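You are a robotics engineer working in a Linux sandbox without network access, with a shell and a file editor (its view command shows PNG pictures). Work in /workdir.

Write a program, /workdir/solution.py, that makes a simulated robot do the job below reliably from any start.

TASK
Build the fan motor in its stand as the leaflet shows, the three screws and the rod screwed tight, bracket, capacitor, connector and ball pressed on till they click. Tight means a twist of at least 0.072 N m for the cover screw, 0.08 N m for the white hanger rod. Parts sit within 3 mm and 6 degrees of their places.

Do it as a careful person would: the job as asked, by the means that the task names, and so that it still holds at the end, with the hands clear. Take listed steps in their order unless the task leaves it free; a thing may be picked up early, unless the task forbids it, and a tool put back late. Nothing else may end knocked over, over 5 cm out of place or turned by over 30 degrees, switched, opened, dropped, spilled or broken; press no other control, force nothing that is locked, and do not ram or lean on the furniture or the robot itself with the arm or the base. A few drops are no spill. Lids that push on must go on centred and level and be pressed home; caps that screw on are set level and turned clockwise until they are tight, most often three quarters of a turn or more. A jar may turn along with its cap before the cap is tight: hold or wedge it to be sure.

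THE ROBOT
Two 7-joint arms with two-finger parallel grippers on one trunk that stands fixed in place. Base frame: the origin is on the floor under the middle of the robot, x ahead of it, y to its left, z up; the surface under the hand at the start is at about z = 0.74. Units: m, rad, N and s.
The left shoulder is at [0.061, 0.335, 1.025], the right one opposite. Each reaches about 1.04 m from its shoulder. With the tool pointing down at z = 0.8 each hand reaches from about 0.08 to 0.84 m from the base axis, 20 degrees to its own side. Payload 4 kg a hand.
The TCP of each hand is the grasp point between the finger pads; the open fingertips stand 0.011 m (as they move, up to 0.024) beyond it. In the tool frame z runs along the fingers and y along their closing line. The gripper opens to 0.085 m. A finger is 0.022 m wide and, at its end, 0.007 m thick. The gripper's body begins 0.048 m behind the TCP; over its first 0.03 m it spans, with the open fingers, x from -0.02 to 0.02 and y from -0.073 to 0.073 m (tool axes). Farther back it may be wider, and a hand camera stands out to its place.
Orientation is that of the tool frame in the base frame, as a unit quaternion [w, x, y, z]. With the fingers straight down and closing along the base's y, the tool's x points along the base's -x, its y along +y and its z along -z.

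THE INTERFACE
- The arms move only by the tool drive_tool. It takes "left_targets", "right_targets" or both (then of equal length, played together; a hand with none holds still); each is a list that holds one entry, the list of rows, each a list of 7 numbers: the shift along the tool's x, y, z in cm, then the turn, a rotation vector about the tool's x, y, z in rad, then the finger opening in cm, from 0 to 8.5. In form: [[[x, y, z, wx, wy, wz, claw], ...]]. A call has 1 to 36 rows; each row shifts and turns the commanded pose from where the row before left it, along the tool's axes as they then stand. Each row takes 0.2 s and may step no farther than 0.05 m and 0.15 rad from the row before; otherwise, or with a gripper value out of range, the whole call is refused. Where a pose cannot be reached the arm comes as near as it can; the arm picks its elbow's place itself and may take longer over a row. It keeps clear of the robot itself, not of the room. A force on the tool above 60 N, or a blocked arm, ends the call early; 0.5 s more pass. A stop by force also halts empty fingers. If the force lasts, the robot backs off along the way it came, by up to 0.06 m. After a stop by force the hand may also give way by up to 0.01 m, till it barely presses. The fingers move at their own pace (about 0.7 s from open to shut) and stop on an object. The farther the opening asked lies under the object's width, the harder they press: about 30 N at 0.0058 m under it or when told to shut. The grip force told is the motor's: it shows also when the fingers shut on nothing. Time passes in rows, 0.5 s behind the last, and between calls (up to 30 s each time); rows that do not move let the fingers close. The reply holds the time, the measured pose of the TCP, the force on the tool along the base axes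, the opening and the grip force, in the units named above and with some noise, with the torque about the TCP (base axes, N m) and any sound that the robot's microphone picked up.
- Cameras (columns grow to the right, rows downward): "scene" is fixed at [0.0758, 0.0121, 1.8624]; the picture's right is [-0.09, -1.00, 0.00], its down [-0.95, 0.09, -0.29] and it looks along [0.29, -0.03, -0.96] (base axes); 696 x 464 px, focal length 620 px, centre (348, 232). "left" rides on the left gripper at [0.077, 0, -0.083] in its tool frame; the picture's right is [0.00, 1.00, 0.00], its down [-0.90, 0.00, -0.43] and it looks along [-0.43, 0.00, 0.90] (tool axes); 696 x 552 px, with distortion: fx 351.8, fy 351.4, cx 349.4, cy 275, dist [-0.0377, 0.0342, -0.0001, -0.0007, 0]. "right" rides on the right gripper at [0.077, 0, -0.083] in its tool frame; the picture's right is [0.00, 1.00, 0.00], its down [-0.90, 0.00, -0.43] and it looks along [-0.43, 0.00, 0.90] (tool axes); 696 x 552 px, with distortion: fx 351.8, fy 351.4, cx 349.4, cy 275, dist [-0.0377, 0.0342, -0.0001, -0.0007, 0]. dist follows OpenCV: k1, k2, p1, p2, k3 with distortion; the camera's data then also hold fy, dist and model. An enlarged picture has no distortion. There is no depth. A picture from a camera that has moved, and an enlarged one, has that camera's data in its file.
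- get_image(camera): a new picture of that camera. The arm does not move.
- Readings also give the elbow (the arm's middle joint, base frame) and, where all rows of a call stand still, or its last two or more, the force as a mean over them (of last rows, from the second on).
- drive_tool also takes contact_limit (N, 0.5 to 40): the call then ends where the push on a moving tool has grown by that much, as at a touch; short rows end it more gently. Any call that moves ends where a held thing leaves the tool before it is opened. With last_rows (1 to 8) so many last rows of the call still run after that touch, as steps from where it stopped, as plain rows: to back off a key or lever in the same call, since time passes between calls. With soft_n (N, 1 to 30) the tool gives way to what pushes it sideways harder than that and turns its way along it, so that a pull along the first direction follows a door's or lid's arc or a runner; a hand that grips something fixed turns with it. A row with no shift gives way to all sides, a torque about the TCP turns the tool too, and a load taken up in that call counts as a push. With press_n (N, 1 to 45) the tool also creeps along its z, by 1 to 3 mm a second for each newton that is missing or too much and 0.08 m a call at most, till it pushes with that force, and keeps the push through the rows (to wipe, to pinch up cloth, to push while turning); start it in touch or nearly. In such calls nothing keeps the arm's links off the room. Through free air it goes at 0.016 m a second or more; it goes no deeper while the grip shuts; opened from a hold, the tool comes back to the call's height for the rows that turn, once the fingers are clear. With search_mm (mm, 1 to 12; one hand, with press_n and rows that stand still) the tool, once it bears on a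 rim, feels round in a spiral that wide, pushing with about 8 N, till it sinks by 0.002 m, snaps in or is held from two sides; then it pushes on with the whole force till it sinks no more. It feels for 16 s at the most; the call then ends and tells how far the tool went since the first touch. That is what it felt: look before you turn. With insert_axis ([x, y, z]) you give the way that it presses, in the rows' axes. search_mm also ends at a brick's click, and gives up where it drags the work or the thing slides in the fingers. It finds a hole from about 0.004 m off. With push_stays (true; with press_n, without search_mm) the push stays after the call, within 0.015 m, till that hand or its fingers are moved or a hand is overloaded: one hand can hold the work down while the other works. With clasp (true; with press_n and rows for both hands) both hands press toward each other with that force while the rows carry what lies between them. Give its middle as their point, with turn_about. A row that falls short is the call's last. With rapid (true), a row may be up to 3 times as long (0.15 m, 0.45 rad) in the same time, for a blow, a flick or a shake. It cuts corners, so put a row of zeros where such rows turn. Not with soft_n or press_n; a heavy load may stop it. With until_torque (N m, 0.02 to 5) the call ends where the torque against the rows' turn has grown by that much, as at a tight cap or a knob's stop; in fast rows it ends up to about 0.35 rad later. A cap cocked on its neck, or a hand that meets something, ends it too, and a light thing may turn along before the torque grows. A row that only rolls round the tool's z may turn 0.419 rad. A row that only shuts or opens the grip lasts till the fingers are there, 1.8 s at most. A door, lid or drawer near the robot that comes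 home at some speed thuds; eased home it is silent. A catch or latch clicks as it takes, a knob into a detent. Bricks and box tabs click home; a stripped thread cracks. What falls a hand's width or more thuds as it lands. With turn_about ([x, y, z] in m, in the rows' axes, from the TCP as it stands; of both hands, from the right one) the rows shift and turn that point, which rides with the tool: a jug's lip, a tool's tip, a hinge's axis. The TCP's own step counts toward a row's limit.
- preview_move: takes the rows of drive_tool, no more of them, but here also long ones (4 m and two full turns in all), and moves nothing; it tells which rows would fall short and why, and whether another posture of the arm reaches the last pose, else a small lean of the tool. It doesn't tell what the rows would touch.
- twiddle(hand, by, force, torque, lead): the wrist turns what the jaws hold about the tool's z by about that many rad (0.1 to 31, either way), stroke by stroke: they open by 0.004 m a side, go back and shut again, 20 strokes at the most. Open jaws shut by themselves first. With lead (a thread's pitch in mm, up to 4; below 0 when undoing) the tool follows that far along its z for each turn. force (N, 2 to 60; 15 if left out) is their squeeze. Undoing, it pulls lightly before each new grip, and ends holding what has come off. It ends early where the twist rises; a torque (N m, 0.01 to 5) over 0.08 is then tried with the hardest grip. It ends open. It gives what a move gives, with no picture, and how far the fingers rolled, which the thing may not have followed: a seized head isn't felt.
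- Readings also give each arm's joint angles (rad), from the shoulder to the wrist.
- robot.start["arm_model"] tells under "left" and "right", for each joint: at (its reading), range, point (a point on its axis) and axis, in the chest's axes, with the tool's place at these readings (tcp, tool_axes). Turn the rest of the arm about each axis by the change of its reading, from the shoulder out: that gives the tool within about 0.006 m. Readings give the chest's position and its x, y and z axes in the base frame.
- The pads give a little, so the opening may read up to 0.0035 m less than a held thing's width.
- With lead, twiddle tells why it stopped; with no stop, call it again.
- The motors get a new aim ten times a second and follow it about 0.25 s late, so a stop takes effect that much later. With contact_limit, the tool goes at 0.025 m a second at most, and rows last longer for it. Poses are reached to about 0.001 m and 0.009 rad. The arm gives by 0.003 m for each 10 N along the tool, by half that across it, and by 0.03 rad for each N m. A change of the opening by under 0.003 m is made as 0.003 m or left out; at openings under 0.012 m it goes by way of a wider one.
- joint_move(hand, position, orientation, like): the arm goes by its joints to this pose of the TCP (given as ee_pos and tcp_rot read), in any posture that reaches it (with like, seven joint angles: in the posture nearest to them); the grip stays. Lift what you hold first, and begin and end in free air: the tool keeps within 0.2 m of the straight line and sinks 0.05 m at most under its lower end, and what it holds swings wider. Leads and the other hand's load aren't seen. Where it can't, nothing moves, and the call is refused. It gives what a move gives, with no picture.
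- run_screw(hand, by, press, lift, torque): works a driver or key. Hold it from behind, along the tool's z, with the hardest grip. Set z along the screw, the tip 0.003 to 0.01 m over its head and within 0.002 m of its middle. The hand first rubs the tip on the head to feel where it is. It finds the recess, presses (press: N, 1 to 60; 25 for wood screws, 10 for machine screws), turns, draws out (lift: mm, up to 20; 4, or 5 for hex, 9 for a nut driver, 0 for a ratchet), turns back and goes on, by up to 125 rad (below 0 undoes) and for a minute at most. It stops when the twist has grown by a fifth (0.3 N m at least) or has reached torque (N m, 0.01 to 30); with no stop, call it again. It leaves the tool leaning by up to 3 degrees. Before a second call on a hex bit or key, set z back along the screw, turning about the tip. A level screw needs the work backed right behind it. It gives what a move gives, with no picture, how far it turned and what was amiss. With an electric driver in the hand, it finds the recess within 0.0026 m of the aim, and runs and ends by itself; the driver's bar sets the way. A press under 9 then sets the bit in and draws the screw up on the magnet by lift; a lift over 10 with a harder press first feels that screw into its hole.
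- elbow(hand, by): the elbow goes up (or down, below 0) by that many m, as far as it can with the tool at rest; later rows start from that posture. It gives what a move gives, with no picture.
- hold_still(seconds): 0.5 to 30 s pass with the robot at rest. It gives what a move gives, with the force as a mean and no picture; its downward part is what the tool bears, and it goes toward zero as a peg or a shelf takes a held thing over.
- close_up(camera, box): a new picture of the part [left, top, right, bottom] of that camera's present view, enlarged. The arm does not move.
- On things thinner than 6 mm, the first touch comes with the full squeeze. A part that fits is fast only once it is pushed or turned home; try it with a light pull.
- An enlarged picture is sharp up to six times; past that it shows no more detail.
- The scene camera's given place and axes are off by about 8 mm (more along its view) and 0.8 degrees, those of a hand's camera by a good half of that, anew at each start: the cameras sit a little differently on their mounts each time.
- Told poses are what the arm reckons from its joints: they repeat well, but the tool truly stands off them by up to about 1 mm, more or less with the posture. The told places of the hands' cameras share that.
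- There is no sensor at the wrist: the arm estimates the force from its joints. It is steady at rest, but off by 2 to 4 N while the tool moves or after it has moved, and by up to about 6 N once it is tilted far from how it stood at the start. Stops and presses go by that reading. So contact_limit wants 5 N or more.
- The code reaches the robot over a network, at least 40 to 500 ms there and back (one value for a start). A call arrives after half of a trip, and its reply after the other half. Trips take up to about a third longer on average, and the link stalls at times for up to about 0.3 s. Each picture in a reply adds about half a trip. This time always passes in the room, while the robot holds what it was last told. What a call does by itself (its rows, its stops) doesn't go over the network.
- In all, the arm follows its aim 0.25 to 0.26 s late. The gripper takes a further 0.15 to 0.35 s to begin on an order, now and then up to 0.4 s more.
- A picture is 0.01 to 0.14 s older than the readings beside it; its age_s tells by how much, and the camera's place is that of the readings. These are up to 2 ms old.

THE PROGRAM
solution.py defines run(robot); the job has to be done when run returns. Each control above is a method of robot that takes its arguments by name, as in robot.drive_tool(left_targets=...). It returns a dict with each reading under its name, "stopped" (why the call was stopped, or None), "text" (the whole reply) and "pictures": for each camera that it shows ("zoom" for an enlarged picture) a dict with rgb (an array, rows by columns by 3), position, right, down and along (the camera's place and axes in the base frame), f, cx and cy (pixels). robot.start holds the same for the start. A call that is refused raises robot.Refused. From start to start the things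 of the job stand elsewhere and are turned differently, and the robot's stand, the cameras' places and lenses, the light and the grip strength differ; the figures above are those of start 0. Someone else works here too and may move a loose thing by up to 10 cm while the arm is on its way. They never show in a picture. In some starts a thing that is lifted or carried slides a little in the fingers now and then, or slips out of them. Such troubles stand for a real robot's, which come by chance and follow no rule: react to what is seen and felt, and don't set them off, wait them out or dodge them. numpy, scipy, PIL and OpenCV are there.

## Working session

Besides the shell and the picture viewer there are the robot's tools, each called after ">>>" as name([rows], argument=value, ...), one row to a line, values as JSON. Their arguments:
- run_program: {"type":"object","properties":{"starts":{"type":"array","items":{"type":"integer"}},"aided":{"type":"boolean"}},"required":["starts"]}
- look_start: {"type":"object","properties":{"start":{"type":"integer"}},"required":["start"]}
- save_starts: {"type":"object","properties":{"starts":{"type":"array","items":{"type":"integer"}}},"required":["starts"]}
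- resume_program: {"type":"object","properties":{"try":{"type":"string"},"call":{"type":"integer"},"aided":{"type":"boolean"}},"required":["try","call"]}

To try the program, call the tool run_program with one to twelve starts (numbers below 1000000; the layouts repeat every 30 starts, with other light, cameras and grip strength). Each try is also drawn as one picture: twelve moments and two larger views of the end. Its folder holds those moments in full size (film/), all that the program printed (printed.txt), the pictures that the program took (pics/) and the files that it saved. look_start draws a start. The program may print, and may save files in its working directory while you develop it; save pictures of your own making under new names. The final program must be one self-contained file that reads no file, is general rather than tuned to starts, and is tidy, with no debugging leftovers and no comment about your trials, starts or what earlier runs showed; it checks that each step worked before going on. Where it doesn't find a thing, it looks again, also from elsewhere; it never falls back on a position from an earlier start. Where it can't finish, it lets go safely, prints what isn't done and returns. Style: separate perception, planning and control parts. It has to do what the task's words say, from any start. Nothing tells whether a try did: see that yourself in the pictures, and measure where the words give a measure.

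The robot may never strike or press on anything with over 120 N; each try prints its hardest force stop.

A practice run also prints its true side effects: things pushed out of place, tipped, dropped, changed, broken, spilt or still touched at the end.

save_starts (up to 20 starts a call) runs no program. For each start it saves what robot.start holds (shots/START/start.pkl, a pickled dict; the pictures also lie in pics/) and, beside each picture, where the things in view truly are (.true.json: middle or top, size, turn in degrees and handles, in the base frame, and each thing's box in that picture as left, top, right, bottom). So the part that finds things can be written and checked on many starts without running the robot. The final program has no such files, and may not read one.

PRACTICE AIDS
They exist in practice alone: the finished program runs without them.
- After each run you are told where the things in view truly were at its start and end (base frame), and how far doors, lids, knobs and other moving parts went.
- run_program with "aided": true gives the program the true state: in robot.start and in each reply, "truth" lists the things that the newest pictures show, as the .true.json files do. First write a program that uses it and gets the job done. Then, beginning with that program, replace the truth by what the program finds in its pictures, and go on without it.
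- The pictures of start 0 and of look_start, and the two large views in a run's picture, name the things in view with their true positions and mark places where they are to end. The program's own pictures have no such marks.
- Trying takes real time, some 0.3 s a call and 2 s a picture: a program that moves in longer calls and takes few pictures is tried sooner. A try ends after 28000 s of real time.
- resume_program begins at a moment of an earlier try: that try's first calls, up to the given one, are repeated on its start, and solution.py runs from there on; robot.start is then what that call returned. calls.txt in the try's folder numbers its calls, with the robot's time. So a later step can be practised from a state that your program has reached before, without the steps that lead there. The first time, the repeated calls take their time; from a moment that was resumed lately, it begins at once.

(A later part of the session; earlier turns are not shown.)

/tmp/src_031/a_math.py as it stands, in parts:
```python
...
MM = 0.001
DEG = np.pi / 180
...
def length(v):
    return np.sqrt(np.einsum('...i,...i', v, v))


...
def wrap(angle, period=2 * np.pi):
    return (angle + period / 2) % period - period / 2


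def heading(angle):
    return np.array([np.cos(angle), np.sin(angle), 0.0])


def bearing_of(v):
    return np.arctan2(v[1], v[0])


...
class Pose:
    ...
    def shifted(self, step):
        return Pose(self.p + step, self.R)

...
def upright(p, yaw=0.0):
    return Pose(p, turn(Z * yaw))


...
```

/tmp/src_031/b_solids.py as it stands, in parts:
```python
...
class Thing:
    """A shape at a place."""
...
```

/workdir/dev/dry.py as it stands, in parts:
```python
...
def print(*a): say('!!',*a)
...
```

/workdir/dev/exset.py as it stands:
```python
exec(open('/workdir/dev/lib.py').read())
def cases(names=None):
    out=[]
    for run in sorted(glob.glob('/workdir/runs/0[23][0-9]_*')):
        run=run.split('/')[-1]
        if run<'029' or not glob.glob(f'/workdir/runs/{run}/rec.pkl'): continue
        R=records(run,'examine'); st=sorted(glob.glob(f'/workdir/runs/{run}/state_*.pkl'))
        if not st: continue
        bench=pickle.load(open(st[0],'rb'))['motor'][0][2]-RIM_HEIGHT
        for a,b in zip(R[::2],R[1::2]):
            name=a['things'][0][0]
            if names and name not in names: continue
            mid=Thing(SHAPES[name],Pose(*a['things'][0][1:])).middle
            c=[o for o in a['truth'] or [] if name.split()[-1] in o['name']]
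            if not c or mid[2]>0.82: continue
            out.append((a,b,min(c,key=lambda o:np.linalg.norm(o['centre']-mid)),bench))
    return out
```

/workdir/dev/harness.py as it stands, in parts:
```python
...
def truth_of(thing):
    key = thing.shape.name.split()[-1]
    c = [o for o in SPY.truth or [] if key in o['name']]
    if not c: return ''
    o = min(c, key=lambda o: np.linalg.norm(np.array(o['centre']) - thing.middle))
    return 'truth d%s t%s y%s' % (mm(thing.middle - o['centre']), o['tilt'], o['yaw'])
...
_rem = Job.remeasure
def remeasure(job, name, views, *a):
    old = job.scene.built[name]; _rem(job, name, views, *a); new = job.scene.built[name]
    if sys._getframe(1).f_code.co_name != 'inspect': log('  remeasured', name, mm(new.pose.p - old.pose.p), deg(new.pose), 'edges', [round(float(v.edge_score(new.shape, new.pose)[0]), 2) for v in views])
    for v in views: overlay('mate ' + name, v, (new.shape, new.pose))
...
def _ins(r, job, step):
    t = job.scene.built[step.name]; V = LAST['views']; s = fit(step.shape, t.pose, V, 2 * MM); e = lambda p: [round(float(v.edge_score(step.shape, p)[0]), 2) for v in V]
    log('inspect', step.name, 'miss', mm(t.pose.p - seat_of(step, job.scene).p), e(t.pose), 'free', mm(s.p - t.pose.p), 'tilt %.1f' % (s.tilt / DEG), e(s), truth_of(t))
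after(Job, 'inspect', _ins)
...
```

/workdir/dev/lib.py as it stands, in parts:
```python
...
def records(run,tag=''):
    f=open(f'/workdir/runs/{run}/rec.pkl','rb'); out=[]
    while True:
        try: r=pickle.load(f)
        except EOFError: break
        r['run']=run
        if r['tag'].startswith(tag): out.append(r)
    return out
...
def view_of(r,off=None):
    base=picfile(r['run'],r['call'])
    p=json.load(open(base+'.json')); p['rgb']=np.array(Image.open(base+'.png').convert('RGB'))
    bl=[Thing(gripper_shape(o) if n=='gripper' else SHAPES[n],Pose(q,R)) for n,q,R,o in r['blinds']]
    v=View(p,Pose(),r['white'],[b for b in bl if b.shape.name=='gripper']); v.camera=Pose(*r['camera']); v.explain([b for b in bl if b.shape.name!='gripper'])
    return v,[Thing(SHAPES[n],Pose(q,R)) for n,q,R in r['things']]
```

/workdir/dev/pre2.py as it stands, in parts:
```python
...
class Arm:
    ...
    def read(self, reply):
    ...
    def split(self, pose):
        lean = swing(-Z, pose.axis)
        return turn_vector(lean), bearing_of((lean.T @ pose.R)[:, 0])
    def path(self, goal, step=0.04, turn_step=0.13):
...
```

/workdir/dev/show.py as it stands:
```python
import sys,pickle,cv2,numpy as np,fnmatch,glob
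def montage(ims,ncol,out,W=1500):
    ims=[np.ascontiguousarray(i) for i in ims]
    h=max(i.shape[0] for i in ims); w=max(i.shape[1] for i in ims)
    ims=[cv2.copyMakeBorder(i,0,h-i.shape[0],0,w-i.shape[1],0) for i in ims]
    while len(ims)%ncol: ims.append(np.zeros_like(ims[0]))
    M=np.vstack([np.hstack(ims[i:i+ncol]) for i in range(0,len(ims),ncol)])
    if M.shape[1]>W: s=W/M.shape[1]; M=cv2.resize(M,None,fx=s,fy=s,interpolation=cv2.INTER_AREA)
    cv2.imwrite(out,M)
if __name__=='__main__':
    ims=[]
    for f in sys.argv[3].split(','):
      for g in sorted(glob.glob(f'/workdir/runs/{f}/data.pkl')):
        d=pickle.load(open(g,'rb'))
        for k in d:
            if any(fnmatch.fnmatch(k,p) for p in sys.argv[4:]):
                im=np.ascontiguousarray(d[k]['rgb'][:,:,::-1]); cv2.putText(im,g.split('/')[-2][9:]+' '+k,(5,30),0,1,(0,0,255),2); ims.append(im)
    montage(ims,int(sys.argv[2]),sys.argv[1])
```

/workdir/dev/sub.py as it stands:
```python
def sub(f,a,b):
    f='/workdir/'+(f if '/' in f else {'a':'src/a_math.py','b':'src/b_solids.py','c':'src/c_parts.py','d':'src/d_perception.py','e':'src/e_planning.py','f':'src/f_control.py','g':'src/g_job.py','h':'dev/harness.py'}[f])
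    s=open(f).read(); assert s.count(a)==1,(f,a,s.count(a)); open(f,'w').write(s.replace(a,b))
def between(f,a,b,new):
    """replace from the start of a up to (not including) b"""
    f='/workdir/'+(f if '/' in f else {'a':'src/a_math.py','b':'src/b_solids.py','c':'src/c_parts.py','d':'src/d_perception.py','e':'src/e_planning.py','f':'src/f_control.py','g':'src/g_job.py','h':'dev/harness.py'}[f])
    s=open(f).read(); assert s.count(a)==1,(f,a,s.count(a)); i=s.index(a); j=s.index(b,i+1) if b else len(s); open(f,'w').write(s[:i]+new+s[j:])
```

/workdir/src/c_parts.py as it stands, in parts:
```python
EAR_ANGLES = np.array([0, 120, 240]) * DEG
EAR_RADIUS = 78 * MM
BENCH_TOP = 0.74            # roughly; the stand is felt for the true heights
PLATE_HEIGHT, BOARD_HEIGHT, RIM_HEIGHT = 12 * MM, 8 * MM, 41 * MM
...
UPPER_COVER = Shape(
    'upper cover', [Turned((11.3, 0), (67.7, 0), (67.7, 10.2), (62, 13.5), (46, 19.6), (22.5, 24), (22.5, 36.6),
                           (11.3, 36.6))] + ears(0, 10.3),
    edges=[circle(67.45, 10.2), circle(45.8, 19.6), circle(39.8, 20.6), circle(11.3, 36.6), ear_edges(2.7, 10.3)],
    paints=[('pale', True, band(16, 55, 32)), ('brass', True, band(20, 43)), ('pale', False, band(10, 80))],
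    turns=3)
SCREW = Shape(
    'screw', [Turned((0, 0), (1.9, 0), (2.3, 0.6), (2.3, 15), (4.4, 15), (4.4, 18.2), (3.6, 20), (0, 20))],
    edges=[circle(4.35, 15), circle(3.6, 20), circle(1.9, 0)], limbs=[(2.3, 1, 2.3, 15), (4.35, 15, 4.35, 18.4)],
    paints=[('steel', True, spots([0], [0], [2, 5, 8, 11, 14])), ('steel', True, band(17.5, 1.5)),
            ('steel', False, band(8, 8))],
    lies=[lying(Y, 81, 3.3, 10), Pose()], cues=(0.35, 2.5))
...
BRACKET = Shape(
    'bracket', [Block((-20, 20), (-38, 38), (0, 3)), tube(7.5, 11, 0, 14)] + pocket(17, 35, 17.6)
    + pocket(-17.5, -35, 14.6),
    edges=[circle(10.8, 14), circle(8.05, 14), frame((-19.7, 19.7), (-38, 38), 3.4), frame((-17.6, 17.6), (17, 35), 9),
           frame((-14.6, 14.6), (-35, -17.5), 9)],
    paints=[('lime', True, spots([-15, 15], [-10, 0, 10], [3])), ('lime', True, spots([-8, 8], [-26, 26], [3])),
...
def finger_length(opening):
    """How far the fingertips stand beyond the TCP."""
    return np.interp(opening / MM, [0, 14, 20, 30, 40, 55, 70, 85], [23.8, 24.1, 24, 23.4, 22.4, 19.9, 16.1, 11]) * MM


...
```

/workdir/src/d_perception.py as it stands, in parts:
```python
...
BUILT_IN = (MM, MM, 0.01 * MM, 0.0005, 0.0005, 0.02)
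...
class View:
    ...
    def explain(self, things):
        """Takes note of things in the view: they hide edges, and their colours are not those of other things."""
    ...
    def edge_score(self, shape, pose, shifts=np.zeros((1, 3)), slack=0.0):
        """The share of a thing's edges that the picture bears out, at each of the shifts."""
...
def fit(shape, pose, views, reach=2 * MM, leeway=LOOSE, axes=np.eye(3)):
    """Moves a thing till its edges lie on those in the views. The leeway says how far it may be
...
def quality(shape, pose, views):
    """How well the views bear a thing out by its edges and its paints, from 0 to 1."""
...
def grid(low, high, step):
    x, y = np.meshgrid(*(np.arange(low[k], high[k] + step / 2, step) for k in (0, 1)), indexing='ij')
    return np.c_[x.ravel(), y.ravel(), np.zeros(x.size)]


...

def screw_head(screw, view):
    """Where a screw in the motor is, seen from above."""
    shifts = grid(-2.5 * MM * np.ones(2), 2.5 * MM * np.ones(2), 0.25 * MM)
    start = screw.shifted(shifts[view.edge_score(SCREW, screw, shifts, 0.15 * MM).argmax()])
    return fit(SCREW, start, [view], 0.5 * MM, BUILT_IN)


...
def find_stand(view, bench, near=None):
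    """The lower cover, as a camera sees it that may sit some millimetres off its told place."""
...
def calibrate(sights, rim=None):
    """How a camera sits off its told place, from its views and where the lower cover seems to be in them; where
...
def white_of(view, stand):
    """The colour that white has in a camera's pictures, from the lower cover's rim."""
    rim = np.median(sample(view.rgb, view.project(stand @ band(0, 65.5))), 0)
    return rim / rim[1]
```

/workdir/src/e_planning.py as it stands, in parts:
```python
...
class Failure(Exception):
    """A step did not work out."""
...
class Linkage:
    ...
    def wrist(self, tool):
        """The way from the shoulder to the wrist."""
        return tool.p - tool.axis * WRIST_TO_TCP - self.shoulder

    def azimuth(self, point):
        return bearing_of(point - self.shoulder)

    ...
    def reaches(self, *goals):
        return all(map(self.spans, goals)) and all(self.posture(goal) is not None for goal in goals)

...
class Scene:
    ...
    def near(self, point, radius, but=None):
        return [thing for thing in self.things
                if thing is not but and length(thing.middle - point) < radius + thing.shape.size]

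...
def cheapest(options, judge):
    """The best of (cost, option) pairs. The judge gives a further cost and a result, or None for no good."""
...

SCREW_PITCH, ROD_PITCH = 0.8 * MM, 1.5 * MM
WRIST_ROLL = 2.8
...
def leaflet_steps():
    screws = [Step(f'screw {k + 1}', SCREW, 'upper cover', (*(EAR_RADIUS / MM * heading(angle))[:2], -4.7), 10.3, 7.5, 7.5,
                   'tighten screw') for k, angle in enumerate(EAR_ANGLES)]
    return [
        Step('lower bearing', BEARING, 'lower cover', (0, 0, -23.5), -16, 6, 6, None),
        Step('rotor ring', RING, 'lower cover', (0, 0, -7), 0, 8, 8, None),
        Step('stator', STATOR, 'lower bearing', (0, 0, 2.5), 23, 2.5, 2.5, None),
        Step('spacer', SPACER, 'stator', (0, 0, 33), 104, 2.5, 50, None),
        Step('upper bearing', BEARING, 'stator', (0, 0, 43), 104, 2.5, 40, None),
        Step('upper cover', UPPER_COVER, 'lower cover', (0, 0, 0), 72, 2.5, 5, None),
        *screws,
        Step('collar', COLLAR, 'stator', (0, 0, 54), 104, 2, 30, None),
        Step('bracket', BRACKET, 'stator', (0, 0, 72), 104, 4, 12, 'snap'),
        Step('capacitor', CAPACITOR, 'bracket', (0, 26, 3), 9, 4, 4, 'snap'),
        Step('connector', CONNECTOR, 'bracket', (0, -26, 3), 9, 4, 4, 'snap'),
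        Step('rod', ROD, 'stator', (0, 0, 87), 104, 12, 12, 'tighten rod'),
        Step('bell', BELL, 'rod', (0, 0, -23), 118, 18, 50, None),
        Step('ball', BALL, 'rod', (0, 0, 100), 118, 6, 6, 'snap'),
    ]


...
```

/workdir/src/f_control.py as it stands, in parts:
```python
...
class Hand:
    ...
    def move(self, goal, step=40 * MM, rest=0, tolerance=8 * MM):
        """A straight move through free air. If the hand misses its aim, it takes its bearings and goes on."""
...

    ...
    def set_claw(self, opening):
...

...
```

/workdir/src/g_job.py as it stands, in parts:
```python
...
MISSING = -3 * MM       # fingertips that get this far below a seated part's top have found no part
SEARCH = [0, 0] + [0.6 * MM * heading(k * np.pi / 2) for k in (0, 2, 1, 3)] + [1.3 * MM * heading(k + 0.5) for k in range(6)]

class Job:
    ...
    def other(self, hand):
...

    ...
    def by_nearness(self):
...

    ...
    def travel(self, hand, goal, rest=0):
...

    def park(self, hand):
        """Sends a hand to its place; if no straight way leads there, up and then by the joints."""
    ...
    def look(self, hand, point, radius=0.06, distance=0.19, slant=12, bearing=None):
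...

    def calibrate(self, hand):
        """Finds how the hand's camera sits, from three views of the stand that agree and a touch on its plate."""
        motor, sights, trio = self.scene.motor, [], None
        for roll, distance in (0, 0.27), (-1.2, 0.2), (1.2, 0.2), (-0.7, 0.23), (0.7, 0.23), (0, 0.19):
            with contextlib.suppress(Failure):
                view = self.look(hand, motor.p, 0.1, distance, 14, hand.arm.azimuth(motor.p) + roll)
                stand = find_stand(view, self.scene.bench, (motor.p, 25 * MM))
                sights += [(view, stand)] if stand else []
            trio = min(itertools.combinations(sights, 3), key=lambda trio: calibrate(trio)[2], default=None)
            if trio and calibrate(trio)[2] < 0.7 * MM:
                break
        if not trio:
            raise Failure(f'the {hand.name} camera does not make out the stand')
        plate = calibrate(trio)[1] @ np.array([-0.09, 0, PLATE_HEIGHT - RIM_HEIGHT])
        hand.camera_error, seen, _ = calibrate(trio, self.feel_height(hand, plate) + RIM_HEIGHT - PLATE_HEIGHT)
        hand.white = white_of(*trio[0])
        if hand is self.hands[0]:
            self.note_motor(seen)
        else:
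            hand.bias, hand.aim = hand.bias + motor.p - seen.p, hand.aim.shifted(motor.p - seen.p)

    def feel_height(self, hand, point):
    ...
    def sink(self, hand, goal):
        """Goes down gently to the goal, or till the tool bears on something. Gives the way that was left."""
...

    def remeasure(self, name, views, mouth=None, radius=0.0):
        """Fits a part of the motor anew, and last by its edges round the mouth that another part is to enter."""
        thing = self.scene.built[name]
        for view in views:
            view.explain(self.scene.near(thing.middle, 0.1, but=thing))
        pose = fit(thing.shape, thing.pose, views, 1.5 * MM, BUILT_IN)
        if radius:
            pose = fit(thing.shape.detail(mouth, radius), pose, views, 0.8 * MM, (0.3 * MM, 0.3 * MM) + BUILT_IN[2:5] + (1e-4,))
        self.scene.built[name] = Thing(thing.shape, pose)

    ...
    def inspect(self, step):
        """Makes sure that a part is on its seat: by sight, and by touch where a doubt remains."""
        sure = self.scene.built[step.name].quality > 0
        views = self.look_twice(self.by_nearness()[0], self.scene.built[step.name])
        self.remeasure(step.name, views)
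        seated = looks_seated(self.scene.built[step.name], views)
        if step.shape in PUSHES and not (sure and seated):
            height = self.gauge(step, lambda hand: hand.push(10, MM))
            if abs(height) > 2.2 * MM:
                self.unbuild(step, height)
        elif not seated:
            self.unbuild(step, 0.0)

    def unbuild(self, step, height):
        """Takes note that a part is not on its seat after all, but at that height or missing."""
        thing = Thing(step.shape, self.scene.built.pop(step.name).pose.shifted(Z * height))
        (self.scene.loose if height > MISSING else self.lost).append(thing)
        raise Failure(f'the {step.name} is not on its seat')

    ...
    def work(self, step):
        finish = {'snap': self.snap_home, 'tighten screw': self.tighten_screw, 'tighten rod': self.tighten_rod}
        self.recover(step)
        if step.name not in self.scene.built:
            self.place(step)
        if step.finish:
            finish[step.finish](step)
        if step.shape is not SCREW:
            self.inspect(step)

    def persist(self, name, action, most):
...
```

```bash
cd /workdir && cat > /tmp/e2.py <<'EOF'
import sys; sys.path.insert(0,'dev')
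from sub import *
sub('d','''def screw_head(screw, view):''','''def turned_round(thing, views, sweep):
    """Roughly where a part of the motor is that may have turned about its axis by up to the sweep."""
    shifts, step = grid(-2 * MM * np.ones(2), 2 * MM * np.ones(2), 0.5 * MM), 0.8 * MM / thing.shape.size
    trials = []
    for angle in np.arange(-int(sweep / step), int(sweep / step) + 1) * step:
        pose = thing.pose @ upright((0, 0, 0), angle)
        scores = np.mean([view.edge_score(thing.shape, pose, shifts, 0.3 * MM) for view in views], 0)
        scores -= 0.2 * abs(angle) + 5 * length(shifts)
        trials.append((scores.max(), pose.shifted(shifts[scores.argmax()])))
    return max(trials, key=lambda trial: trial[0])[1]


def screw_head(screw, view):''')
EOF
python3 /tmp/e2.py; cat > /tmp/t3.py <<'EOF'
exec(open('/workdir/dev/lib.py').read())
cv2.setNumThreads(1)
rng=np.random.default_rng(0)
for run in sys.argv[1:]:
  for r in records(run,'mate'):
    if r['tag'] not in ('mate upper cover','mate bracket'): continue
    v,(t,)=view_of(r); key=t.shape.name.split()[-1]
    tr=[o['yaw'] for o in r['truth'] if ('upper' in o['name'] if key=='cover' else key in o['name'])]
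    out=[]
    for k in range(3):
        st=t.pose if k==0 else (t.pose@upright((0,0,0),(-1)**k*3*DEG)).shifted(np.r_[rng.uniform(-1,1,2),0]*MM)
        t0=time.time(); p=turned_round(Thing(t.shape,st),[v],7*DEG); p=fit(t.shape,p,[v],1*MM,BUILT_IN)
        out.append('%s %.1f e%.2f'%(((p.p-t.pose.p)[:2]*1e3).round(1),p.yaw/DEG,v.edge_score(t.shape,p)[0]))
    print(run[4:],r['at'],key,'was %.1f e%.2f'%(t.pose.yaw/DEG,v.edge_score(t.shape,t.pose)[0]),'truth',tr,' | '.join(out),'%.1fs'%(time.time()-t0),flush=True)
EOF
(python3 /tmp/t3.py 031_start4 031_start19 > /tmp/o1.txt &  python3 /tmp/t3.py 031_start2 031_start1 > /tmp/o2.txt; wait); cat /tmp/o1.txt /tmp/o2.txt | cut -c1-170
```

```text
start4 262 cover was 0.2 e0.91 truth [-91.0] [0.1 0.1] 0.2 e0.92 | [0.1 0.1] 0.2 e0.92 | [0.1 0.1] 0.2 e0.92 0.2s
start4 262 cover was 0.2 e0.37 truth [-91.0] [-1.4 -1.4] 0.2 e0.89 | [-1.4 -1.4] 0.2 e0.89 | [-1.4 -1.4] 0.2 e0.89 0.2s
start4 288 cover was -1.0 e0.37 truth [-91.0] [0.1 1.4] -2.0 e0.41 | [0.1 1.6] -2.2 e0.41 | [0.1 1.6] -2.1 e0.41 0.1s
start4 384 cover was 0.3 e0.24 truth [-91.0] [0.  0.1] 0.4 e0.25 | [0.  0.1] 0.4 e0.25 | [0.  0.1] 0.4 e0.25 0.2s
start4 558 cover was 2.2 e0.18 truth [-91.0] [-0.1  0. ] -1.6 e0.23 | [-0.1  0. ] -1.6 e0.23 | [-0.1  0. ] -1.6 e0.23 0.2s
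start4 570 cover was 2.3 e0.17 truth [-91.0] [ 0.  -0.1] -1.6 e0.21 | [-0. -0.] -1.6 e0.21 | [ 0.  -0.1] -1.7 e0.21 0.2s
start4 582 cover was 2.3 e0.17 truth [-91.0] [ 0. -0.] -1.7 e0.20 | [ 0. -0.] -1.7 e0.20 | [ 0. -0.] -1.7 e0.20 0.2s
start4 594 cover was 2.3 e0.17 truth [-91.0] [0. 0.] -1.6 e0.21 | [0. 0.] -1.6 e0.21 | [0. 0.] -1.6 e0.21 0.2s
start4 606 cover was 2.3 e0.17 truth [-91.0] [0. 0.] -1.7 e0.21 | [-0.  0.] -1.6 e0.21 | [0. 0.] -1.7 e0.21 0.2s
start4 618 cover was 2.3 e0.17 truth [-91.0] [-0.  0.] -1.6 e0.21 | [-0.1  0. ] -1.6 e0.21 | [-0.  0.] -1.6 e0.21 0.2s
start4 630 cover was 2.3 e0.17 truth [-91.0] [0.1 0. ] -1.6 e0.20 | [0.  0.1] -1.6 e0.20 | [0. 0.] -1.6 e0.20 0.1s
start4 642 cover was 2.4 e0.17 truth [-91.0] [ 0. -0.] -1.6 e0.20 | [ 0. -0.] -1.6 e0.20 | [ 0. -0.] -1.6 e0.20 0.2s
start4 654 cover was 2.3 e0.17 truth [-91.0] [ 0. -0.] -1.7 e0.22 | [0. 0.] -1.6 e0.22 | [0. 0.] -1.7 e0.22 0.2s
start4 666 cover was 2.4 e0.17 truth [-91.0] [-0. -0.] -1.6 e0.21 | [-0. -0.] -1.6 e0.21 | [-0. -0.] -1.6 e0.21 0.2s
start4 678 cover was 2.4 e0.17 truth [-91.0] [-0.  0.] -1.6 e0.20 | [-0.  0.] -1.6 e0.20 | [-0.  0.] -1.6 e0.20 0.2s
start4 690 cover was 2.4 e0.17 truth [-91.0] [-0.   0.1] -1.6 e0.21 | [-0.   0.1] -1.6 e0.21 | [-0.1  0.1] -1.6 e0.21 0.2s
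start4 763 cover was 2.7 e0.25 truth [-91.0] [0.6 0. ] -2.1 e0.58 | [0.6 0.1] -2.1 e0.58 | [0.5 0.1] -2.1 e0.58 0.2s
start4 773 cover was 2.7 e0.26 truth [-91.0] [0.7 0.1] -2.3 e0.58 | [0.6 0.2] -2.1 e0.58 | [0.4 0.3] -2.0 e0.58 0.2s
start4 783 cover was 2.9 e0.24 truth [-91.0] [0.7 0.2] -2.1 e0.56 | [0.6 0.3] -2.0 e0.56 | [0.4 0.3] -1.9 e0.56 0.1s
start4 793 cover was 2.9 e0.24 truth [-91.0] [0.7 0.1] -2.2 e0.57 | [0.7 0.1] -2.2 e0.57 | [0.4 0.2] -2.0 e0.56 0.1s
start4 803 cover was 2.8 e0.25 truth [-91.0] [0.5 0.2] -2.0 e0.56 | [0.6 0.2] -2.1 e0.56 | [0.5 0.2] -2.0 e0.56 0.1s
start4 813 cover was 2.9 e0.25 truth [-91.0] [0.5 0.2] -2.0 e0.56 | [0.6 0.1] -2.1 e0.56 | [0.5 0.2] -1.9 e0.56 0.1s
start4 823 cover was 2.9 e0.25 truth [-91.0] [0.7 0.2] -2.1 e0.57 | [0.6 0.2] -2.0 e0.57 | [0.5 0.3] -1.9 e0.58 0.1s
start4 833 cover was 2.9 e0.24 truth [-91.0] [0.6 0.2] -2.0 e0.57 | [0.6 0.3] -2.0 e0.57 | [0.5 0.3] -1.9 e0.57 0.1s
start4 843 cover was 2.9 e0.25 truth [-91.0] [0.7 0.1] -2.1 e0.57 | [0.7 0.1] -2.1 e0.57 | [0.5 0.2] -2.0 e0.57 0.2s
start4 853 cover was 2.8 e0.25 truth [-91.0] [0.5 0.1] -2.1 e0.56 | [0.5 0.1] -2.1 e0.56 | [0.4 0.1] -1.9 e0.56 0.1s
start4 863 cover was 2.8 e0.24 truth [-91.0] [0.5 0.1] -2.0 e0.58 | [0.5 0.1] -2.1 e0.58 | [0.3 0.2] -1.9 e0.57 0.2s
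start4 873 cover was 2.9 e0.26 truth [-91.0] [0.7 0.1] -2.2 e0.58 | [0.6 0.2] -2.0 e0.58 | [0.5 0.2] -1.9 e0.57 0.1s
start19 266 cover was 1.3 e0.66 truth [-93.0] [0.4 0.6] -2.8 e0.89 | [0.4 0.6] -2.8 e0.89 | [0.4 0.6] -2.8 e0.89 0.2s
start19 266 cover was 1.3 e0.72 truth [-93.0] [-0.3 -0.2] -2.7 e0.89 | [-0.3 -0.2] -2.7 e0.89 | [-0.3 -0.2] -2.7 e0.89 0.2s
start19 397 cover was 1.3 e0.29 truth [-93.0] [-0.3  0.3] -3.6 e0.49 | [-0.4  0.3] -3.7 e0.49 | [-0.3  0.1] -3.5 e0.49 0.1s
start19 407 cover was 1.4 e0.31 truth [-93.0] [-0.4  0.3] -3.7 e0.54 | [-0.4  0.2] -3.6 e0.54 | [-0.5 -1.6] -2.3 e0.48 0.1s
start19 417 cover was 1.4 e0.30 truth [-93.0] [-0.4  0.4] -3.7 e0.56 | [-0.4  0.3] -3.6 e0.56 | [-0.5 -1.5] -2.4 e0.49 0.1s
start19 427 cover was 1.4 e0.28 truth [-93.0] [-0.4  0.2] -3.6 e0.55 | [-0.4  0.3] -3.7 e0.55 | [-0.5 -1.4] -2.5 e0.48 0.1s
start19 437 cover was 1.5 e0.28 truth [-93.0] [-0.4  0.5] -3.7 e0.54 | [-0.4  0.4] -3.6 e0.54 | [-0.5 -1.5] -2.3 e0.45 0.1s
start19 447 cover was 1.5 e0.28 truth [-93.0] [-0.3  0.3] -3.6 e0.55 | [-0.3  0.3] -3.7 e0.55 | [-0.4 -1.5] -2.3 e0.45 0.1s
start19 457 cover was 1.4 e0.31 truth [-93.0] [-0.5  0.3] -3.7 e0.52 | [-0.5  0.3] -3.7 e0.52 | [-0.6 -1.5] -2.3 e0.47 0.1s
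start19 467 cover was 1.6 e0.28 truth [-93.0] [-0.2  0.1] -3.5 e0.53 | [-0.4  0.5] -3.8 e0.53 | [-0.5 -1.9] -2.1 e0.45 0.2s
start19 477 cover was 1.5 e0.29 truth [-93.0] [-0.3  0.1] -3.6 e0.52 | [-0.3  0.3] -3.8 e0.53 | [-0.4 -1.6] -2.4 e0.45 0.2s
start19 487 cover was 1.5 e0.29 truth [-93.0] [-0.3  0.1] -3.6 e0.55 | [-0.3  0.2] -3.6 e0.55 | [-0.4 -1.6] -2.3 e0.47 0.1s
start19 497 cover was 1.4 e0.27 truth [-93.0] [-0.4  0.4] -3.7 e0.48 | [-0.4  0.4] -3.7 e0.48 | [-0.5 -0.6] -2.9 e0.46 0.1s
start19 507 cover was 1.3 e0.28 truth [-94.0] [-0.4  0.4] -3.7 e0.49 | [-0.4  0.4] -3.8 e0.49 | [-0.5 -0.4] -3.2 e0.49 0.2s
start19 580 cover was 1.2 e0.30 truth [-94.0] [-0.4  0.3] -3.7 e0.52 | [-0.4  0.3] -3.7 e0.52 | [-0.5 -1.3] -2.5 e0.46 0.1s
start19 590 cover was 1.4 e0.30 truth [-94.0] [-0.4  0.5] -3.8 e0.52 | [-0.4  0.4] -3.8 e0.52 | [-0.5 -1.6] -2.3 e0.47 0.1s
start19 600 cover was 1.3 e0.31 truth [-94.0] [-0.4  0.3] -3.8 e0.54 | [-0.4  0.3] -3.8 e0.54 | [-0.3 -0.8] -3.0 e0.51 0.1s
start19 610 cover was 1.3 e0.30 truth [-94.0] [-0.4  0.2] -3.7 e0.54 | [-0.4  0.1] -3.7 e0.54 | [-0.5 -1. ] -2.8 e0.50 0.2s
start19 621 cover was 1.4 e0.28 truth [-94.0] [-0.3  0.2] -3.7 e0.55 | [-0.4  0.2] -3.7 e0.55 | [-0.4 -1.4] -2.5 e0.48 0.2s
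start19 631 cover was 1.4 e0.28 truth [-94.0] [-0.4  0.3] -3.8 e0.55 | [-0.4  0.4] -3.8 e0.55 | [-0.5 -1.6] -2.3 e0.48 0.2s
start19 641 cover was 1.4 e0.32 truth [-94.0] [-0.3  0.2] -3.8 e0.55 | [-0.3  0.3] -3.8 e0.55 | [-0.4 -1.5] -2.5 e0.49 0.1s
start19 651 cover was 1.4 e0.28 truth [-94.0] [-0.2  0.4] -3.9 e0.56 | [-0.2  0.4] -3.9 e0.56 | [-0.3 -1.6] -2.4 e0.46 0.1s
start19 661 cover was 1.4 e0.29 truth [-94.0] [-0.3  0.1] -3.8 e0.50 | [-0.3  0.1] -3.8 e0.50 | [-0.4 -1.7] -2.4 e0.44 0.1s
start19 671 cover was 1.5 e0.28 truth [-94.0] [-0.3  0.3] -3.8 e0.53 | [-0.3  0.4] -3.9 e0.53 | [-0.4 -1.8] -2.2 e0.47 0.1s
start19 681 cover was 1.4 e0.28 truth [-94.0] [-0.3  0.3] -3.7 e0.56 | [-0.3  0.3] -3.8 e0.56 | [-0.4 -1.4] -2.5 e0.49 0.2s
start19 691 cover was 1.3 e0.31 truth [-94.0] [-0.5  0.4] -3.8 e0.52 | [-0.5  0.4] -3.8 e0.52 | [-0.6 -1.2] -2.6 e0.48 0.2s
start19 797 cover was 0.9 e0.17 truth [-94.0] [-0.8 -0.9] -2.8 e0.23 | [-0. -0.] -3.5 e0.23 | [ 0. -0.] -3.5 e0.23 0.2s
start19 807 cover was 0.5 e0.20 truth [-94.0] [-0.8 -0.8] -2.8 e0.26 | [-0.8 -0.8] -2.8 e0.26 | [-0.8 -0.9] -2.8 e0.26 0.1s
start19 817 cover was 0.4 e0.19 truth [-94.0] [-0.8 -0.8] -2.8 e0.27 | [-0.8 -0.8] -2.8 e0.27 | [-0.8 -0.8] -2.8 e0.27 0.1s
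start19 827 cover was 0.4 e0.19 truth [-94.0] [-0.8 -0.8] -2.8 e0.26 | [-0.8 -0.9] -2.8 e0.26 | [-0.8 -0.8] -2.8 e0.26 0.1s
start19 837 cover was 0.5 e0.18 truth [-94.0] [-0.8 -0.9] -2.8 e0.25 | [-0.8 -0.8] -2.8 e0.25 | [-0.8 -0.8] -2.8 e0.25 0.1s
start19 847 cover was 0.4 e0.19 truth [-94.0] [-0.9 -0.8] -2.8 e0.27 | [-0.9 -0.9] -2.8 e0.27 | [-0.9 -0.8] -2.8 e0.27 0.1s
start19 858 cover was 0.5 e0.19 truth [-94.0] [-0.8 -0.9] -2.8 e0.27 | [-0.8 -0.9] -2.8 e0.27 | [-0.8 -0.8] -2.8 e0.27 0.1s
start19 868 cover was 0.2 e0.17 truth [-94.0] [-0.8 -0.8] -2.9 e0.24 | [-0.8 -0.8] -2.9 e0.24 | [-0.8 -0.8] -2.9 e0.24 0.1s
start19 878 cover was 0.4 e0.19 truth [-94.0] [-0.7 -0.8] -2.8 e0.25 | [-0.7 -0.9] -2.8 e0.25 | [-0.7 -0.8] -2.8 e0.25 0.2s
start19 889 cover was 0.5 e0.18 truth [-94.0] [-0.8 -0.9] -2.8 e0.26 | [-0.8 -0.8] -2.9 e0.26 | [-0.8 -0.9] -2.8 e0.26 0.2s
start19 898 cover was 0.4 e0.18 truth [-94.0] [-0.9 -0.8] -2.8 e0.26 | [-0.9 -0.9] -2.8 e0.26 | [-0.9 -0.8] -2.8 e0.26 0.2s
start19 908 cover was 0.4 e0.16 truth [-94.0] [-0.8 -0.8] -2.9 e0.25 | [-0.8 -0.8] -2.9 e0.25 | [-0.8 -0.8] -2.9 e0.25 0.2s
start2 311 cover was 1.6 e0.90 truth [-89.0] [-0.   0.2] 1.6 e0.90 | [-0.   0.2] 1.6 e0.90 | [-0.   0.2] 1.6 e0.90 0.2s
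start2 311 cover was 1.6 e0.67 truth [-89.0] [-0.5 -1.2] 1.6 e0.90 | [-0.5 -1.2] 1.6 e0.90 | [-0.5 -1.2] 1.6 e0.90 0.2s
start2 352 cover was 0.8 e0.50 truth [-89.0] [0. 0.] 0.8 e0.50 | [0. 0.] 0.8 e0.50 | [ 0.  -0.1] 0.9 e0.49 0.1s
start2 362 cover was 0.8 e0.47 truth [-89.0] [ 0.  -0.1] 1.0 e0.48 | [ 0. -0.] 0.9 e0.48 | [ 0.  -0.1] 1.0 e0.48 0.2s
start2 372 cover was 0.8 e0.48 truth [-89.0] [ 0. -0.] 0.8 e0.49 | [0. 0.] 0.8 e0.48 | [0.  0.1] 0.8 e0.48 0.1s
start2 382 cover was 0.8 e0.47 truth [-89.0] [ 0.  -0.1] 0.9 e0.47 | [ 0.  -0.2] 0.9 e0.47 | [ 0.  -0.1] 0.9 e0.47 0.1s
start2 392 cover was 0.8 e0.48 truth [-89.0] [ 0.  -0.1] 0.8 e0.48 | [ 0. -0.] 0.8 e0.48 | [ 0.  -0.1] 0.8 e0.48 0.2s
start2 402 cover was 0.8 e0.46 truth [-89.0] [ 0.  -0.1] 0.9 e0.47 | [ 0. -0.] 0.8 e0.47 | [ 0. -0.] 0.8 e0.47 0.1s
start2 412 cover was 0.8 e0.48 truth [-89.0] [ 0. -0.] 0.8 e0.48 | [ 0. -0.] 0.8 e0.48 | [ 0.  -0.1] 0.9 e0.48 0.2s
start2 423 cover was 0.8 e0.45 truth [-89.0] [ 0.  -0.1] 0.9 e0.45 | [ 0. -0.] 0.8 e0.45 | [ 0.  -0.1] 0.8 e0.45 0.2s
start2 434 cover was 0.8 e0.44 truth [-89.0] [ 0. -0.] 0.8 e0.45 | [0. 0.] 0.7 e0.45 | [ 0. -0.] 0.8 e0.45 0.2s
start2 546 cover was 1.4 e0.22 truth [-90.0] [0.  0.1] 1.5 e0.22 | [0.  0.1] 1.5 e0.22 | [0.  0.1] 1.5 e0.22 0.2s
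start2 673 cover was 3.0 e0.18 truth [-90.0] [-0.1  0. ] 1.1 e0.25 | [-0.2  0. ] 1.1 e0.25 | [-0.1  0. ] 1.1 e0.25 0.2s
start2 683 cover was 2.9 e0.17 truth [-90.0] [-0.1 -0.1] 1.1 e0.24 | [-0.1 -0.1] 1.1 e0.24 | [-0.1 -0.1] 1.1 e0.24 0.2s
start2 693 cover was 2.9 e0.17 truth [-90.0] [-0.1 -0.1] 1.1 e0.24 | [-0.1 -0.1] 1.1 e0.24 | [-0.1 -0.1] 1.1 e0.24 0.2s
start2 703 cover was 2.9 e0.17 truth [-90.0] [-0.1 -0.1] 1.1 e0.24 | [-0.1 -0.1] 1.1 e0.24 | [-0.1 -0.1] 1.2 e0.24 0.2s
start2 876 bracket was 1.8 e0.87 truth [-89.0] [-0.   0.3] 1.8 e0.90 | [-0.   0.3] 1.8 e0.90 | [-0.   0.3] 1.8 e0.90 0.1s
start2 876 bracket was 1.8 e0.55 truth [-89.0] [-0.2 -1.3] 1.3 e0.81 | [-0.3 -1.3] 1.3 e0.81 | [ 0.1 -1.3] 1.9 e0.81 0.1s
start2 946 bracket was 2.2 e0.46 truth [-89.0] [ 0.  -0.3] 2.2 e0.48 | [ 0.  -0.4] 2.1 e0.48 | [ 0.  -0.3] 2.2 e0.48 0.1s
start2 981 bracket was 2.6 e0.73 truth [-89.0] [ 0.1 -0. ] 2.7 e0.75 | [ 0.1 -0. ] 2.7 e0.75 | [ 0.1 -0. ] 2.7 e0.74 0.1s
start1 264 cover was 0.8 e0.92 truth [-90.0] [0.1 0.2] 0.8 e0.93 | [0.1 0.2] 0.8 e0.93 | [0.1 0.2] 0.8 e0.93 0.2s
start1 264 cover was 0.8 e0.90 truth [-90.0] [-0.1 -0.1] 0.8 e0.91 | [-0.1 -0.1] 0.8 e0.91 | [-0.1 -0.1] 0.8 e0.91 0.2s
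start1 309 cover was 0.2 e0.49 truth [-90.0] [0.  0.1] 0.1 e0.50 | [0.  0.1] 0.1 e0.50 | [0. 0.] 0.1 e0.50 0.2s
start1 495 cover was 0.8 e0.22 truth [-90.0] [-0.   0.1] 0.8 e0.22 | [-0.   0.1] 0.8 e0.22 | [0.  0.1] 0.8 e0.22 0.2s
start1 622 cover was -0.1 e0.22 truth [-90.0] [-0.1 -0.1] -0.1 e0.22 | [-0.  -0.1] -0.1 e0.22 | [-0.1 -0.1] -0.0 e0.22 0.2s
start1 779 bracket was -0.1 e0.82 truth [-90.0] [-0.   0.4] -0.0 e0.87 | [-0.   0.4] -0.0 e0.87 | [-0.   0.4] -0.0 e0.87 0.1s
start1 779 bracket was -0.1 e0.84 truth [-90.0] [ 0.2 -0.1] 0.0 e0.85 | [ 0.2 -0.1] 0.0 e0.85 | [ 0.3 -0.1] 0.1 e0.85 0.1s
start1 812 bracket was -0.0 e0.85 truth [-90.0] [ 0. -0.] -0.0 e0.84 | [ 0. -0.] -0.0 e0.84 | [ 0. -0.] -0.0 e0.84 0.1s
start1 849 bracket was -0.8 e0.77 truth [-91.0] [ 0.2 -0.4] -1.1 e0.84 | [ 0.3 -0.4] -1.4 e0.85 | [ 0.1 -0.4] -1.1 e0.84 0.1s
```

```bash
cd /workdir && cat > /tmp/t4.py <<'EOF'
exec(open('/workdir/dev/lib.py').read())
for run in sorted(glob.glob('runs/031_*')):
  run=run[5:]; R=[r for r in records(run,'mate upper cover')][:2]
  out=[]
  for r in R:
    v,(t,)=view_of(r)
    p=turned_round(t,[v],7*DEG); p=fit(t.shape,p,[v],1*MM,BUILT_IN); q=fit(t.shape,p,[v],1*MM)
    e=v.camera.p-p.p
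    out.append('%s yaw %.1f free %s tilt %.1f eye %s roll %.0f'%((p.p*1e3).round(1)[:2],p.yaw/DEG,((q.p-p.p)*1e3).round(1),q.tilt/DEG,(e*1e3).round(),bearing_of(v.camera.R[:,0])/DEG))
  print(run,*out,sep='\n   ')
EOF
python3 /tmp/t4.py
```

```text
031_start1
   [567.9 157. ] yaw 0.8 free [ 0.4 -0.2  1.3] tilt 0.1 eye [ 55. -21. 294.] roll -109
   [567.7 156.8] yaw 0.8 free [ 0.7 -0.4  1.1] tilt 0.1 eye [142. -50. 257.] roll -109
031_start10
   [568.7 106.5] yaw 0.6 free [ 0.3 -0.1  1.3] tilt 0.1 eye [ 55. -21. 295.] roll -113
   [568.4 105.6] yaw 0.6 free [ 0.4 -0.1  0.7] tilt 0.1 eye [140. -57. 258.] roll -113
031_start14
   [516.8  57.4] yaw -0.5 free [ 0.3 -0.   1.3] tilt 0.1 eye [ 48. -29. 301.] roll -121
   [517.1  58.1] yaw -0.5 free [ 0.5 -0.2  0.9] tilt 0.2 eye [127. -77. 263.] roll -121
031_start17
   [618.8 106.8] yaw 0.7 free [ 0.4 -0.1  1.5] tilt 0.1 eye [ 58. -25. 299.] roll -112
   [618.9 107.6] yaw 0.8 free [ 0.7 -0.2  1.2] tilt 0.1 eye [143. -60. 262.] roll -113
031_start19
   [568.8 105.2] yaw -2.8 free [ 0.3 -0.1  1.6] tilt 0.2 eye [ 55. -22. 304.] roll -113
   [568.1 104.4] yaw -2.7 free [ 0.6 -0.2  1. ] tilt 0.0 eye [139. -58. 267.] roll -113
031_start2
   [567.5 105.5] yaw 1.6 free [ 0.4 -0.2  1.4] tilt 0.1 eye [ 56. -26. 297.] roll -113
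   [567.  104.2] yaw 1.6 free [ 0.5 -0.2  0.9] tilt 0.1 eye [140. -61. 260.] roll -113
031_start22
   [568.9   7.2] yaw 0.6 free [ 0.4 -0.2  1.4] tilt 0.0 eye [ 50. -29. 290.] roll -123
   [568.8   7. ] yaw 0.6 free [ 0.5 -0.2  0.8] tilt 0.0 eye [128. -78. 253.] roll -123
031_start4
   [419.    8.2] yaw 0.2 free [ 0.3 -0.3  1.3] tilt 0.1 eye [ 50. -45. 305.] roll -131
   [417.5   6.7] yaw 0.2 free [ 0.5 -0.4  1. ] tilt 0.0 eye [ 120. -104.  268.] roll -131
031_start7
   [468.7 156.5] yaw 1.9 free [ 0.4 -0.1  1.3] tilt 0.0 eye [ 55. -23. 297.] roll -112
   [468.1 155.6] yaw 1.9 free [ 0.6 -0.2  1. ] tilt 0.1 eye [139. -58. 260.] roll -112
031_start8
   [418.   57.3] yaw 0.6 free [ 0.3 -0.1  1.1] tilt 0.2 eye [ 45. -36. 295.] roll -127
   [417.3  56.1] yaw 0.7 free [ 0.4 -0.2  0.6] tilt 0.1 eye [118. -91. 257.] roll -127
```

```bash
cd /workdir && cat > /tmp/e3.py <<'EOF'
import sys; sys.path.insert(0,'dev')
from sub import *
between('g','    def calibrate(self, hand):','        hand.white =','''    def calibrate(self, hand):
        """Finds how the hand's camera sits, from four views of the stand that agree and a touch on its plate."""
        motor, sights = self.scene.motor, []
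        for roll, distance, slant in CALIBRATION_VIEWS:
            with contextlib.suppress(Failure):
                view = self.look(hand, motor.p, 0.1, distance, slant, hand.arm.azimuth(motor.p) + roll)
                stand = find_stand(view, self.scene.bench, (motor.p, 25 * MM))
                sights += [(view, stand)] if stand else []
            best = min(itertools.combinations(sights, 4), key=lambda some: calibrate(some)[2], default=sights)
            if len(best) == 4 and calibrate(best)[2] < 0.7 * MM:
                break
        if len(best) < 3:
            raise Failure(f'the {hand.name} camera does not make out the stand')
        plate = calibrate(best)[1] @ np.array([-0.09, 0, PLATE_HEIGHT - RIM_HEIGHT])
        hand.camera_error, seen, _ = calibrate(best, self.feel_height(hand, plate) + RIM_HEIGHT - PLATE_HEIGHT)
''')
sub('g','white_of(*trio[0])','white_of(*best[0])')
sub('g','''SEARCH = [''','''CALIBRATION_VIEWS = ((0, 0.28, 10), (0, 0.23, 32), (-1.2, 0.2, 12), (1.2, 0.2, 12),     # roll, distance, slant
                     (-0.7, 0.23, 26), (0.7, 0.23, 26), (0, 0.19, 14))
SEARCH = [''')
between('g','    def remeasure(self','        if radius:','''    def remeasure(self, name, views, mouth=None, radius=0.0, sweep=6 * DEG):
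        """Fits a part of the motor anew, and last by its edges round the mouth that another part is to enter."""
        thing = self.scene.built[name]
        for view in views:
            view.explain(self.scene.near(thing.middle, 0.1, but=thing))
        if thing.shape in (UPPER_COVER, BRACKET):
            pose = fit(thing.shape, turned_round(thing, views, sweep), views, MM, BUILT_IN)
        else:
            pose = fit(thing.shape, thing.pose, views, 1.5 * MM, BUILT_IN)
''')
sub('g','''        self.remeasure(step.name, views)
        seated''','''        self.remeasure(step.name, views, sweep=60 * DEG)
        seated''')
sub('g','''    def unbuild(self''','''    def square_cover(self, step):
        """Where the upper cover sits turned, pinches one of its ears together with the ear beneath it."""
        for allowed in 0.4 * DEG, DEG, 1.3 * DEG:
            self.inspect(step)
            twist = abs(wrap(self.scene.built[step.name].pose.yaw - self.scene.built[step.mate].pose.yaw, EAR_ANGLES[1]))
            if twist < allowed:
                return
            if twist > 14 * DEG:
                break
            hand, tool = plan_squaring(self.by_nearness(), self.scene.built[step.mate].pose)
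            opening = EAR_WIDTH + 2 * twist * EAR_RADIUS + 14 * MM
            hand.set_claw(opening)
            self.travel(hand, tool.shifted(Z * 0.035))
            if self.sink(hand, tool) < 1.5 * MM:
                hand.set_claw(0)
                hand.set_claw(opening)
            hand.move(tool.shifted(Z * 0.035))
        self.unbuild(step, 0.0)

    def unbuild(self''')
sub('g','''        if step.shape is not SCREW:
            self.inspect(step)
''','''        if step.shape not in (SCREW, UPPER_COVER):
            self.inspect(step)
''')
sub('g',"finish = {'snap': self.snap_home, 'tighten screw'","finish = {'snap': self.snap_home, 'square': self.square_cover,\n                  'tighten screw'")
sub('e',"72, 2.5, 5, None)","72, 2.5, 5, 'square')")
sub('e','''SCREW_PITCH, ROD_PITCH''','''def plan_squaring(hands, cover):
    """The hand that pinches an ear of the lower cover, and its pose there: with the fingertips just under the joint."""
    places = [(cover @ (heading(angle) * 80.5 * MM + Z * (finger_length(EAR_WIDTH) - 3.5 * MM)), cover.yaw + angle)
              for angle in EAR_ANGLES]
    options = [(2 * rank + 0.25 * abs(hand.arm.roll(tool)) + length(hand.arm.wrist(tool)), (hand, tool))
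               for rank, hand in enumerate(hands) for tool in itertools.starmap(pointing_down, places)]
    plan = cheapest(options, lambda plan: (0, plan) if plan[0].arm.reaches(plan[1], plan[1].shifted(Z * 0.035)) else None)[1]
    if not plan:
        raise Failure('the ears of the cover are out of reach')
    return plan


SCREW_PITCH, ROD_PITCH''')
sub('c','EAR_RADIUS = 78 * MM','EAR_RADIUS, EAR_WIDTH = 78 * MM, 16 * MM')
sub('g','''            hand, tool = plan_squaring(self.by_nearness(), self.scene.built[step.mate].pose)
''','''            hand, tool = plan_squaring(self.by_nearness(), self.scene.built[step.mate].pose)
            self.park(self.other(hand))
''')
sub('h',"def remeasure(job, name, views, *a):\n    old = job.scene.built[name]; _rem(job, name, views, *a)","def remeasure(job, name, views, *a, **k):\n    old = job.scene.built[name]; _rem(job, name, views, *a, **k)")
sub('h',"'tilt %.1f' % (s.tilt / DEG), e(s), truth_of(t))","'tilt %.1f' % (s.tilt / DEG), e(s), 'yaw %.1f' % (t.pose.yaw / DEG), truth_of(t))")
EOF
python3 /tmp/e3.py; cat > /tmp/t5.py <<'EOF'
exec(open('/workdir/dev/exset.py').read())
import collections
C=cases(); S=collections.defaultdict(list)
for a,b,tr,bench in C:
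    va,(t,)=view_of(a); vb,_=view_of(b)
    q=quality(t.shape,t.pose,[va,vb]); d=(t.middle-tr['centre'])*1e3
    S[t.shape.name].append('%.2f%s'%(q,'' if abs(t.pose.tilt/DEG-tr['tilt'])<7 or abs(t.pose.tilt/DEG+tr['tilt']-180)<7 else '!%s@%d(%.0f/%s)'%(a['run'][2:].replace('start',''),a['at'],t.pose.tilt/DEG,tr['tilt'])))
for k,v in S.items(): print(k,' '.join(sorted(v)))
EOF
python3 /tmp/t5.py
```

```text
bearing 0.45 0.63 0.64 0.64 0.66 0.67 0.67 0.68 0.68 0.68 0.69 0.69 0.70 0.71 0.73 0.73 0.74 0.76 0.77 0.78 0.78 0.79 0.80 0.81 0.81 0.82 0.83 0.83 0.83 0.83 0.85 0.85 0.85 0.85 0.86 0.86 0.86 0.87 0.88 0.88 0.88 0.89 0.89 0.89 0.90 0.91 0.91 0.91 0.92
rotor ring 0.77 0.82 0.83 0.84 0.86 0.87 0.87 0.87 0.88 0.89 0.89 0.89 0.89 0.89 0.89 0.90 0.90 0.91 0.92 0.92
stator 0.40 0.41 0.42 0.43 0.45 0.46 0.50 0.54 0.61 0.61 0.62 0.64 0.67 0.67 0.67 0.69 0.69 0.70 0.70
spacer 0.62 0.67 0.69 0.70 0.73 0.75 0.76 0.80 0.80 0.81 0.82 0.82 0.83 0.84 0.84 0.85 0.86 0.86 0.88
upper cover 0.59 0.62 0.76 0.76 0.80 0.80 0.81 0.81 0.81 0.82 0.82 0.82 0.83 0.84 0.85 0.86 0.87 0.87 0.88 0.91
screw 0.39 0.40 0.42 0.44 0.44 0.44 0.45 0.45 0.46 0.46 0.46 0.47 0.47 0.48 0.49 0.49 0.51 0.52 0.52 0.52 0.53 0.54 0.54 0.55 0.55 0.55 0.56 0.57 0.57 0.58 0.58 0.58 0.58 0.59 0.59 0.59 0.59 0.59 0.59 0.60 0.60 0.60 0.60 0.60 0.61 0.61 0.61 0.61 0.61 0.62 0.62 0.62 0.62 0.62 0.63 0.63 0.63 0.63 0.63 0.63 0.64 0.64 0.64 0.64 0.64 0.64!0_17@491(81/73) 0.65 0.65 0.65 0.65 0.65 0.66 0.66 0.66 0.66 0.66 0.66 0.66 0.66 0.66 0.67 0.67 0.67 0.67 0.67 0.67 0.67 0.67 0.68 0.68 0.68 0.68 0.69 0.69 0.69 0.69 0.69 0.69 0.69 0.70 0.71 0.71 0.72 0.73 0.74 0.75 0.75 0.77
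collar 0.58 0.62 0.64 0.71 0.80 0.81 0.82 0.82 0.82 0.83 0.83 0.83 0.87 0.88 0.92
bracket 0.60 0.61 0.65 0.70 0.72 0.72 0.73 0.73 0.75 0.75 0.77 0.77 0.81 0.82 0.83
capacitor 0.39!1_14@729(0/90) 0.52!1_14@878(21/90) 0.54 0.57 0.61 0.61 0.61 0.62 0.63 0.63 0.64 0.65 0.66 0.67 0.67 0.67 0.68 0.68 0.69 0.69 0.70 0.70 0.70!1_8@654(17/0) 0.71 0.71 0.71 0.71 0.72 0.73 0.73 0.73 0.73
connector 0.66 0.66 0.70 0.83 0.87 0.88
rod 0.45 0.49 0.55 0.62 0.66
bell 0.48 0.59 0.65 0.66
ball 0.55 0.77 0.77 0.81
```

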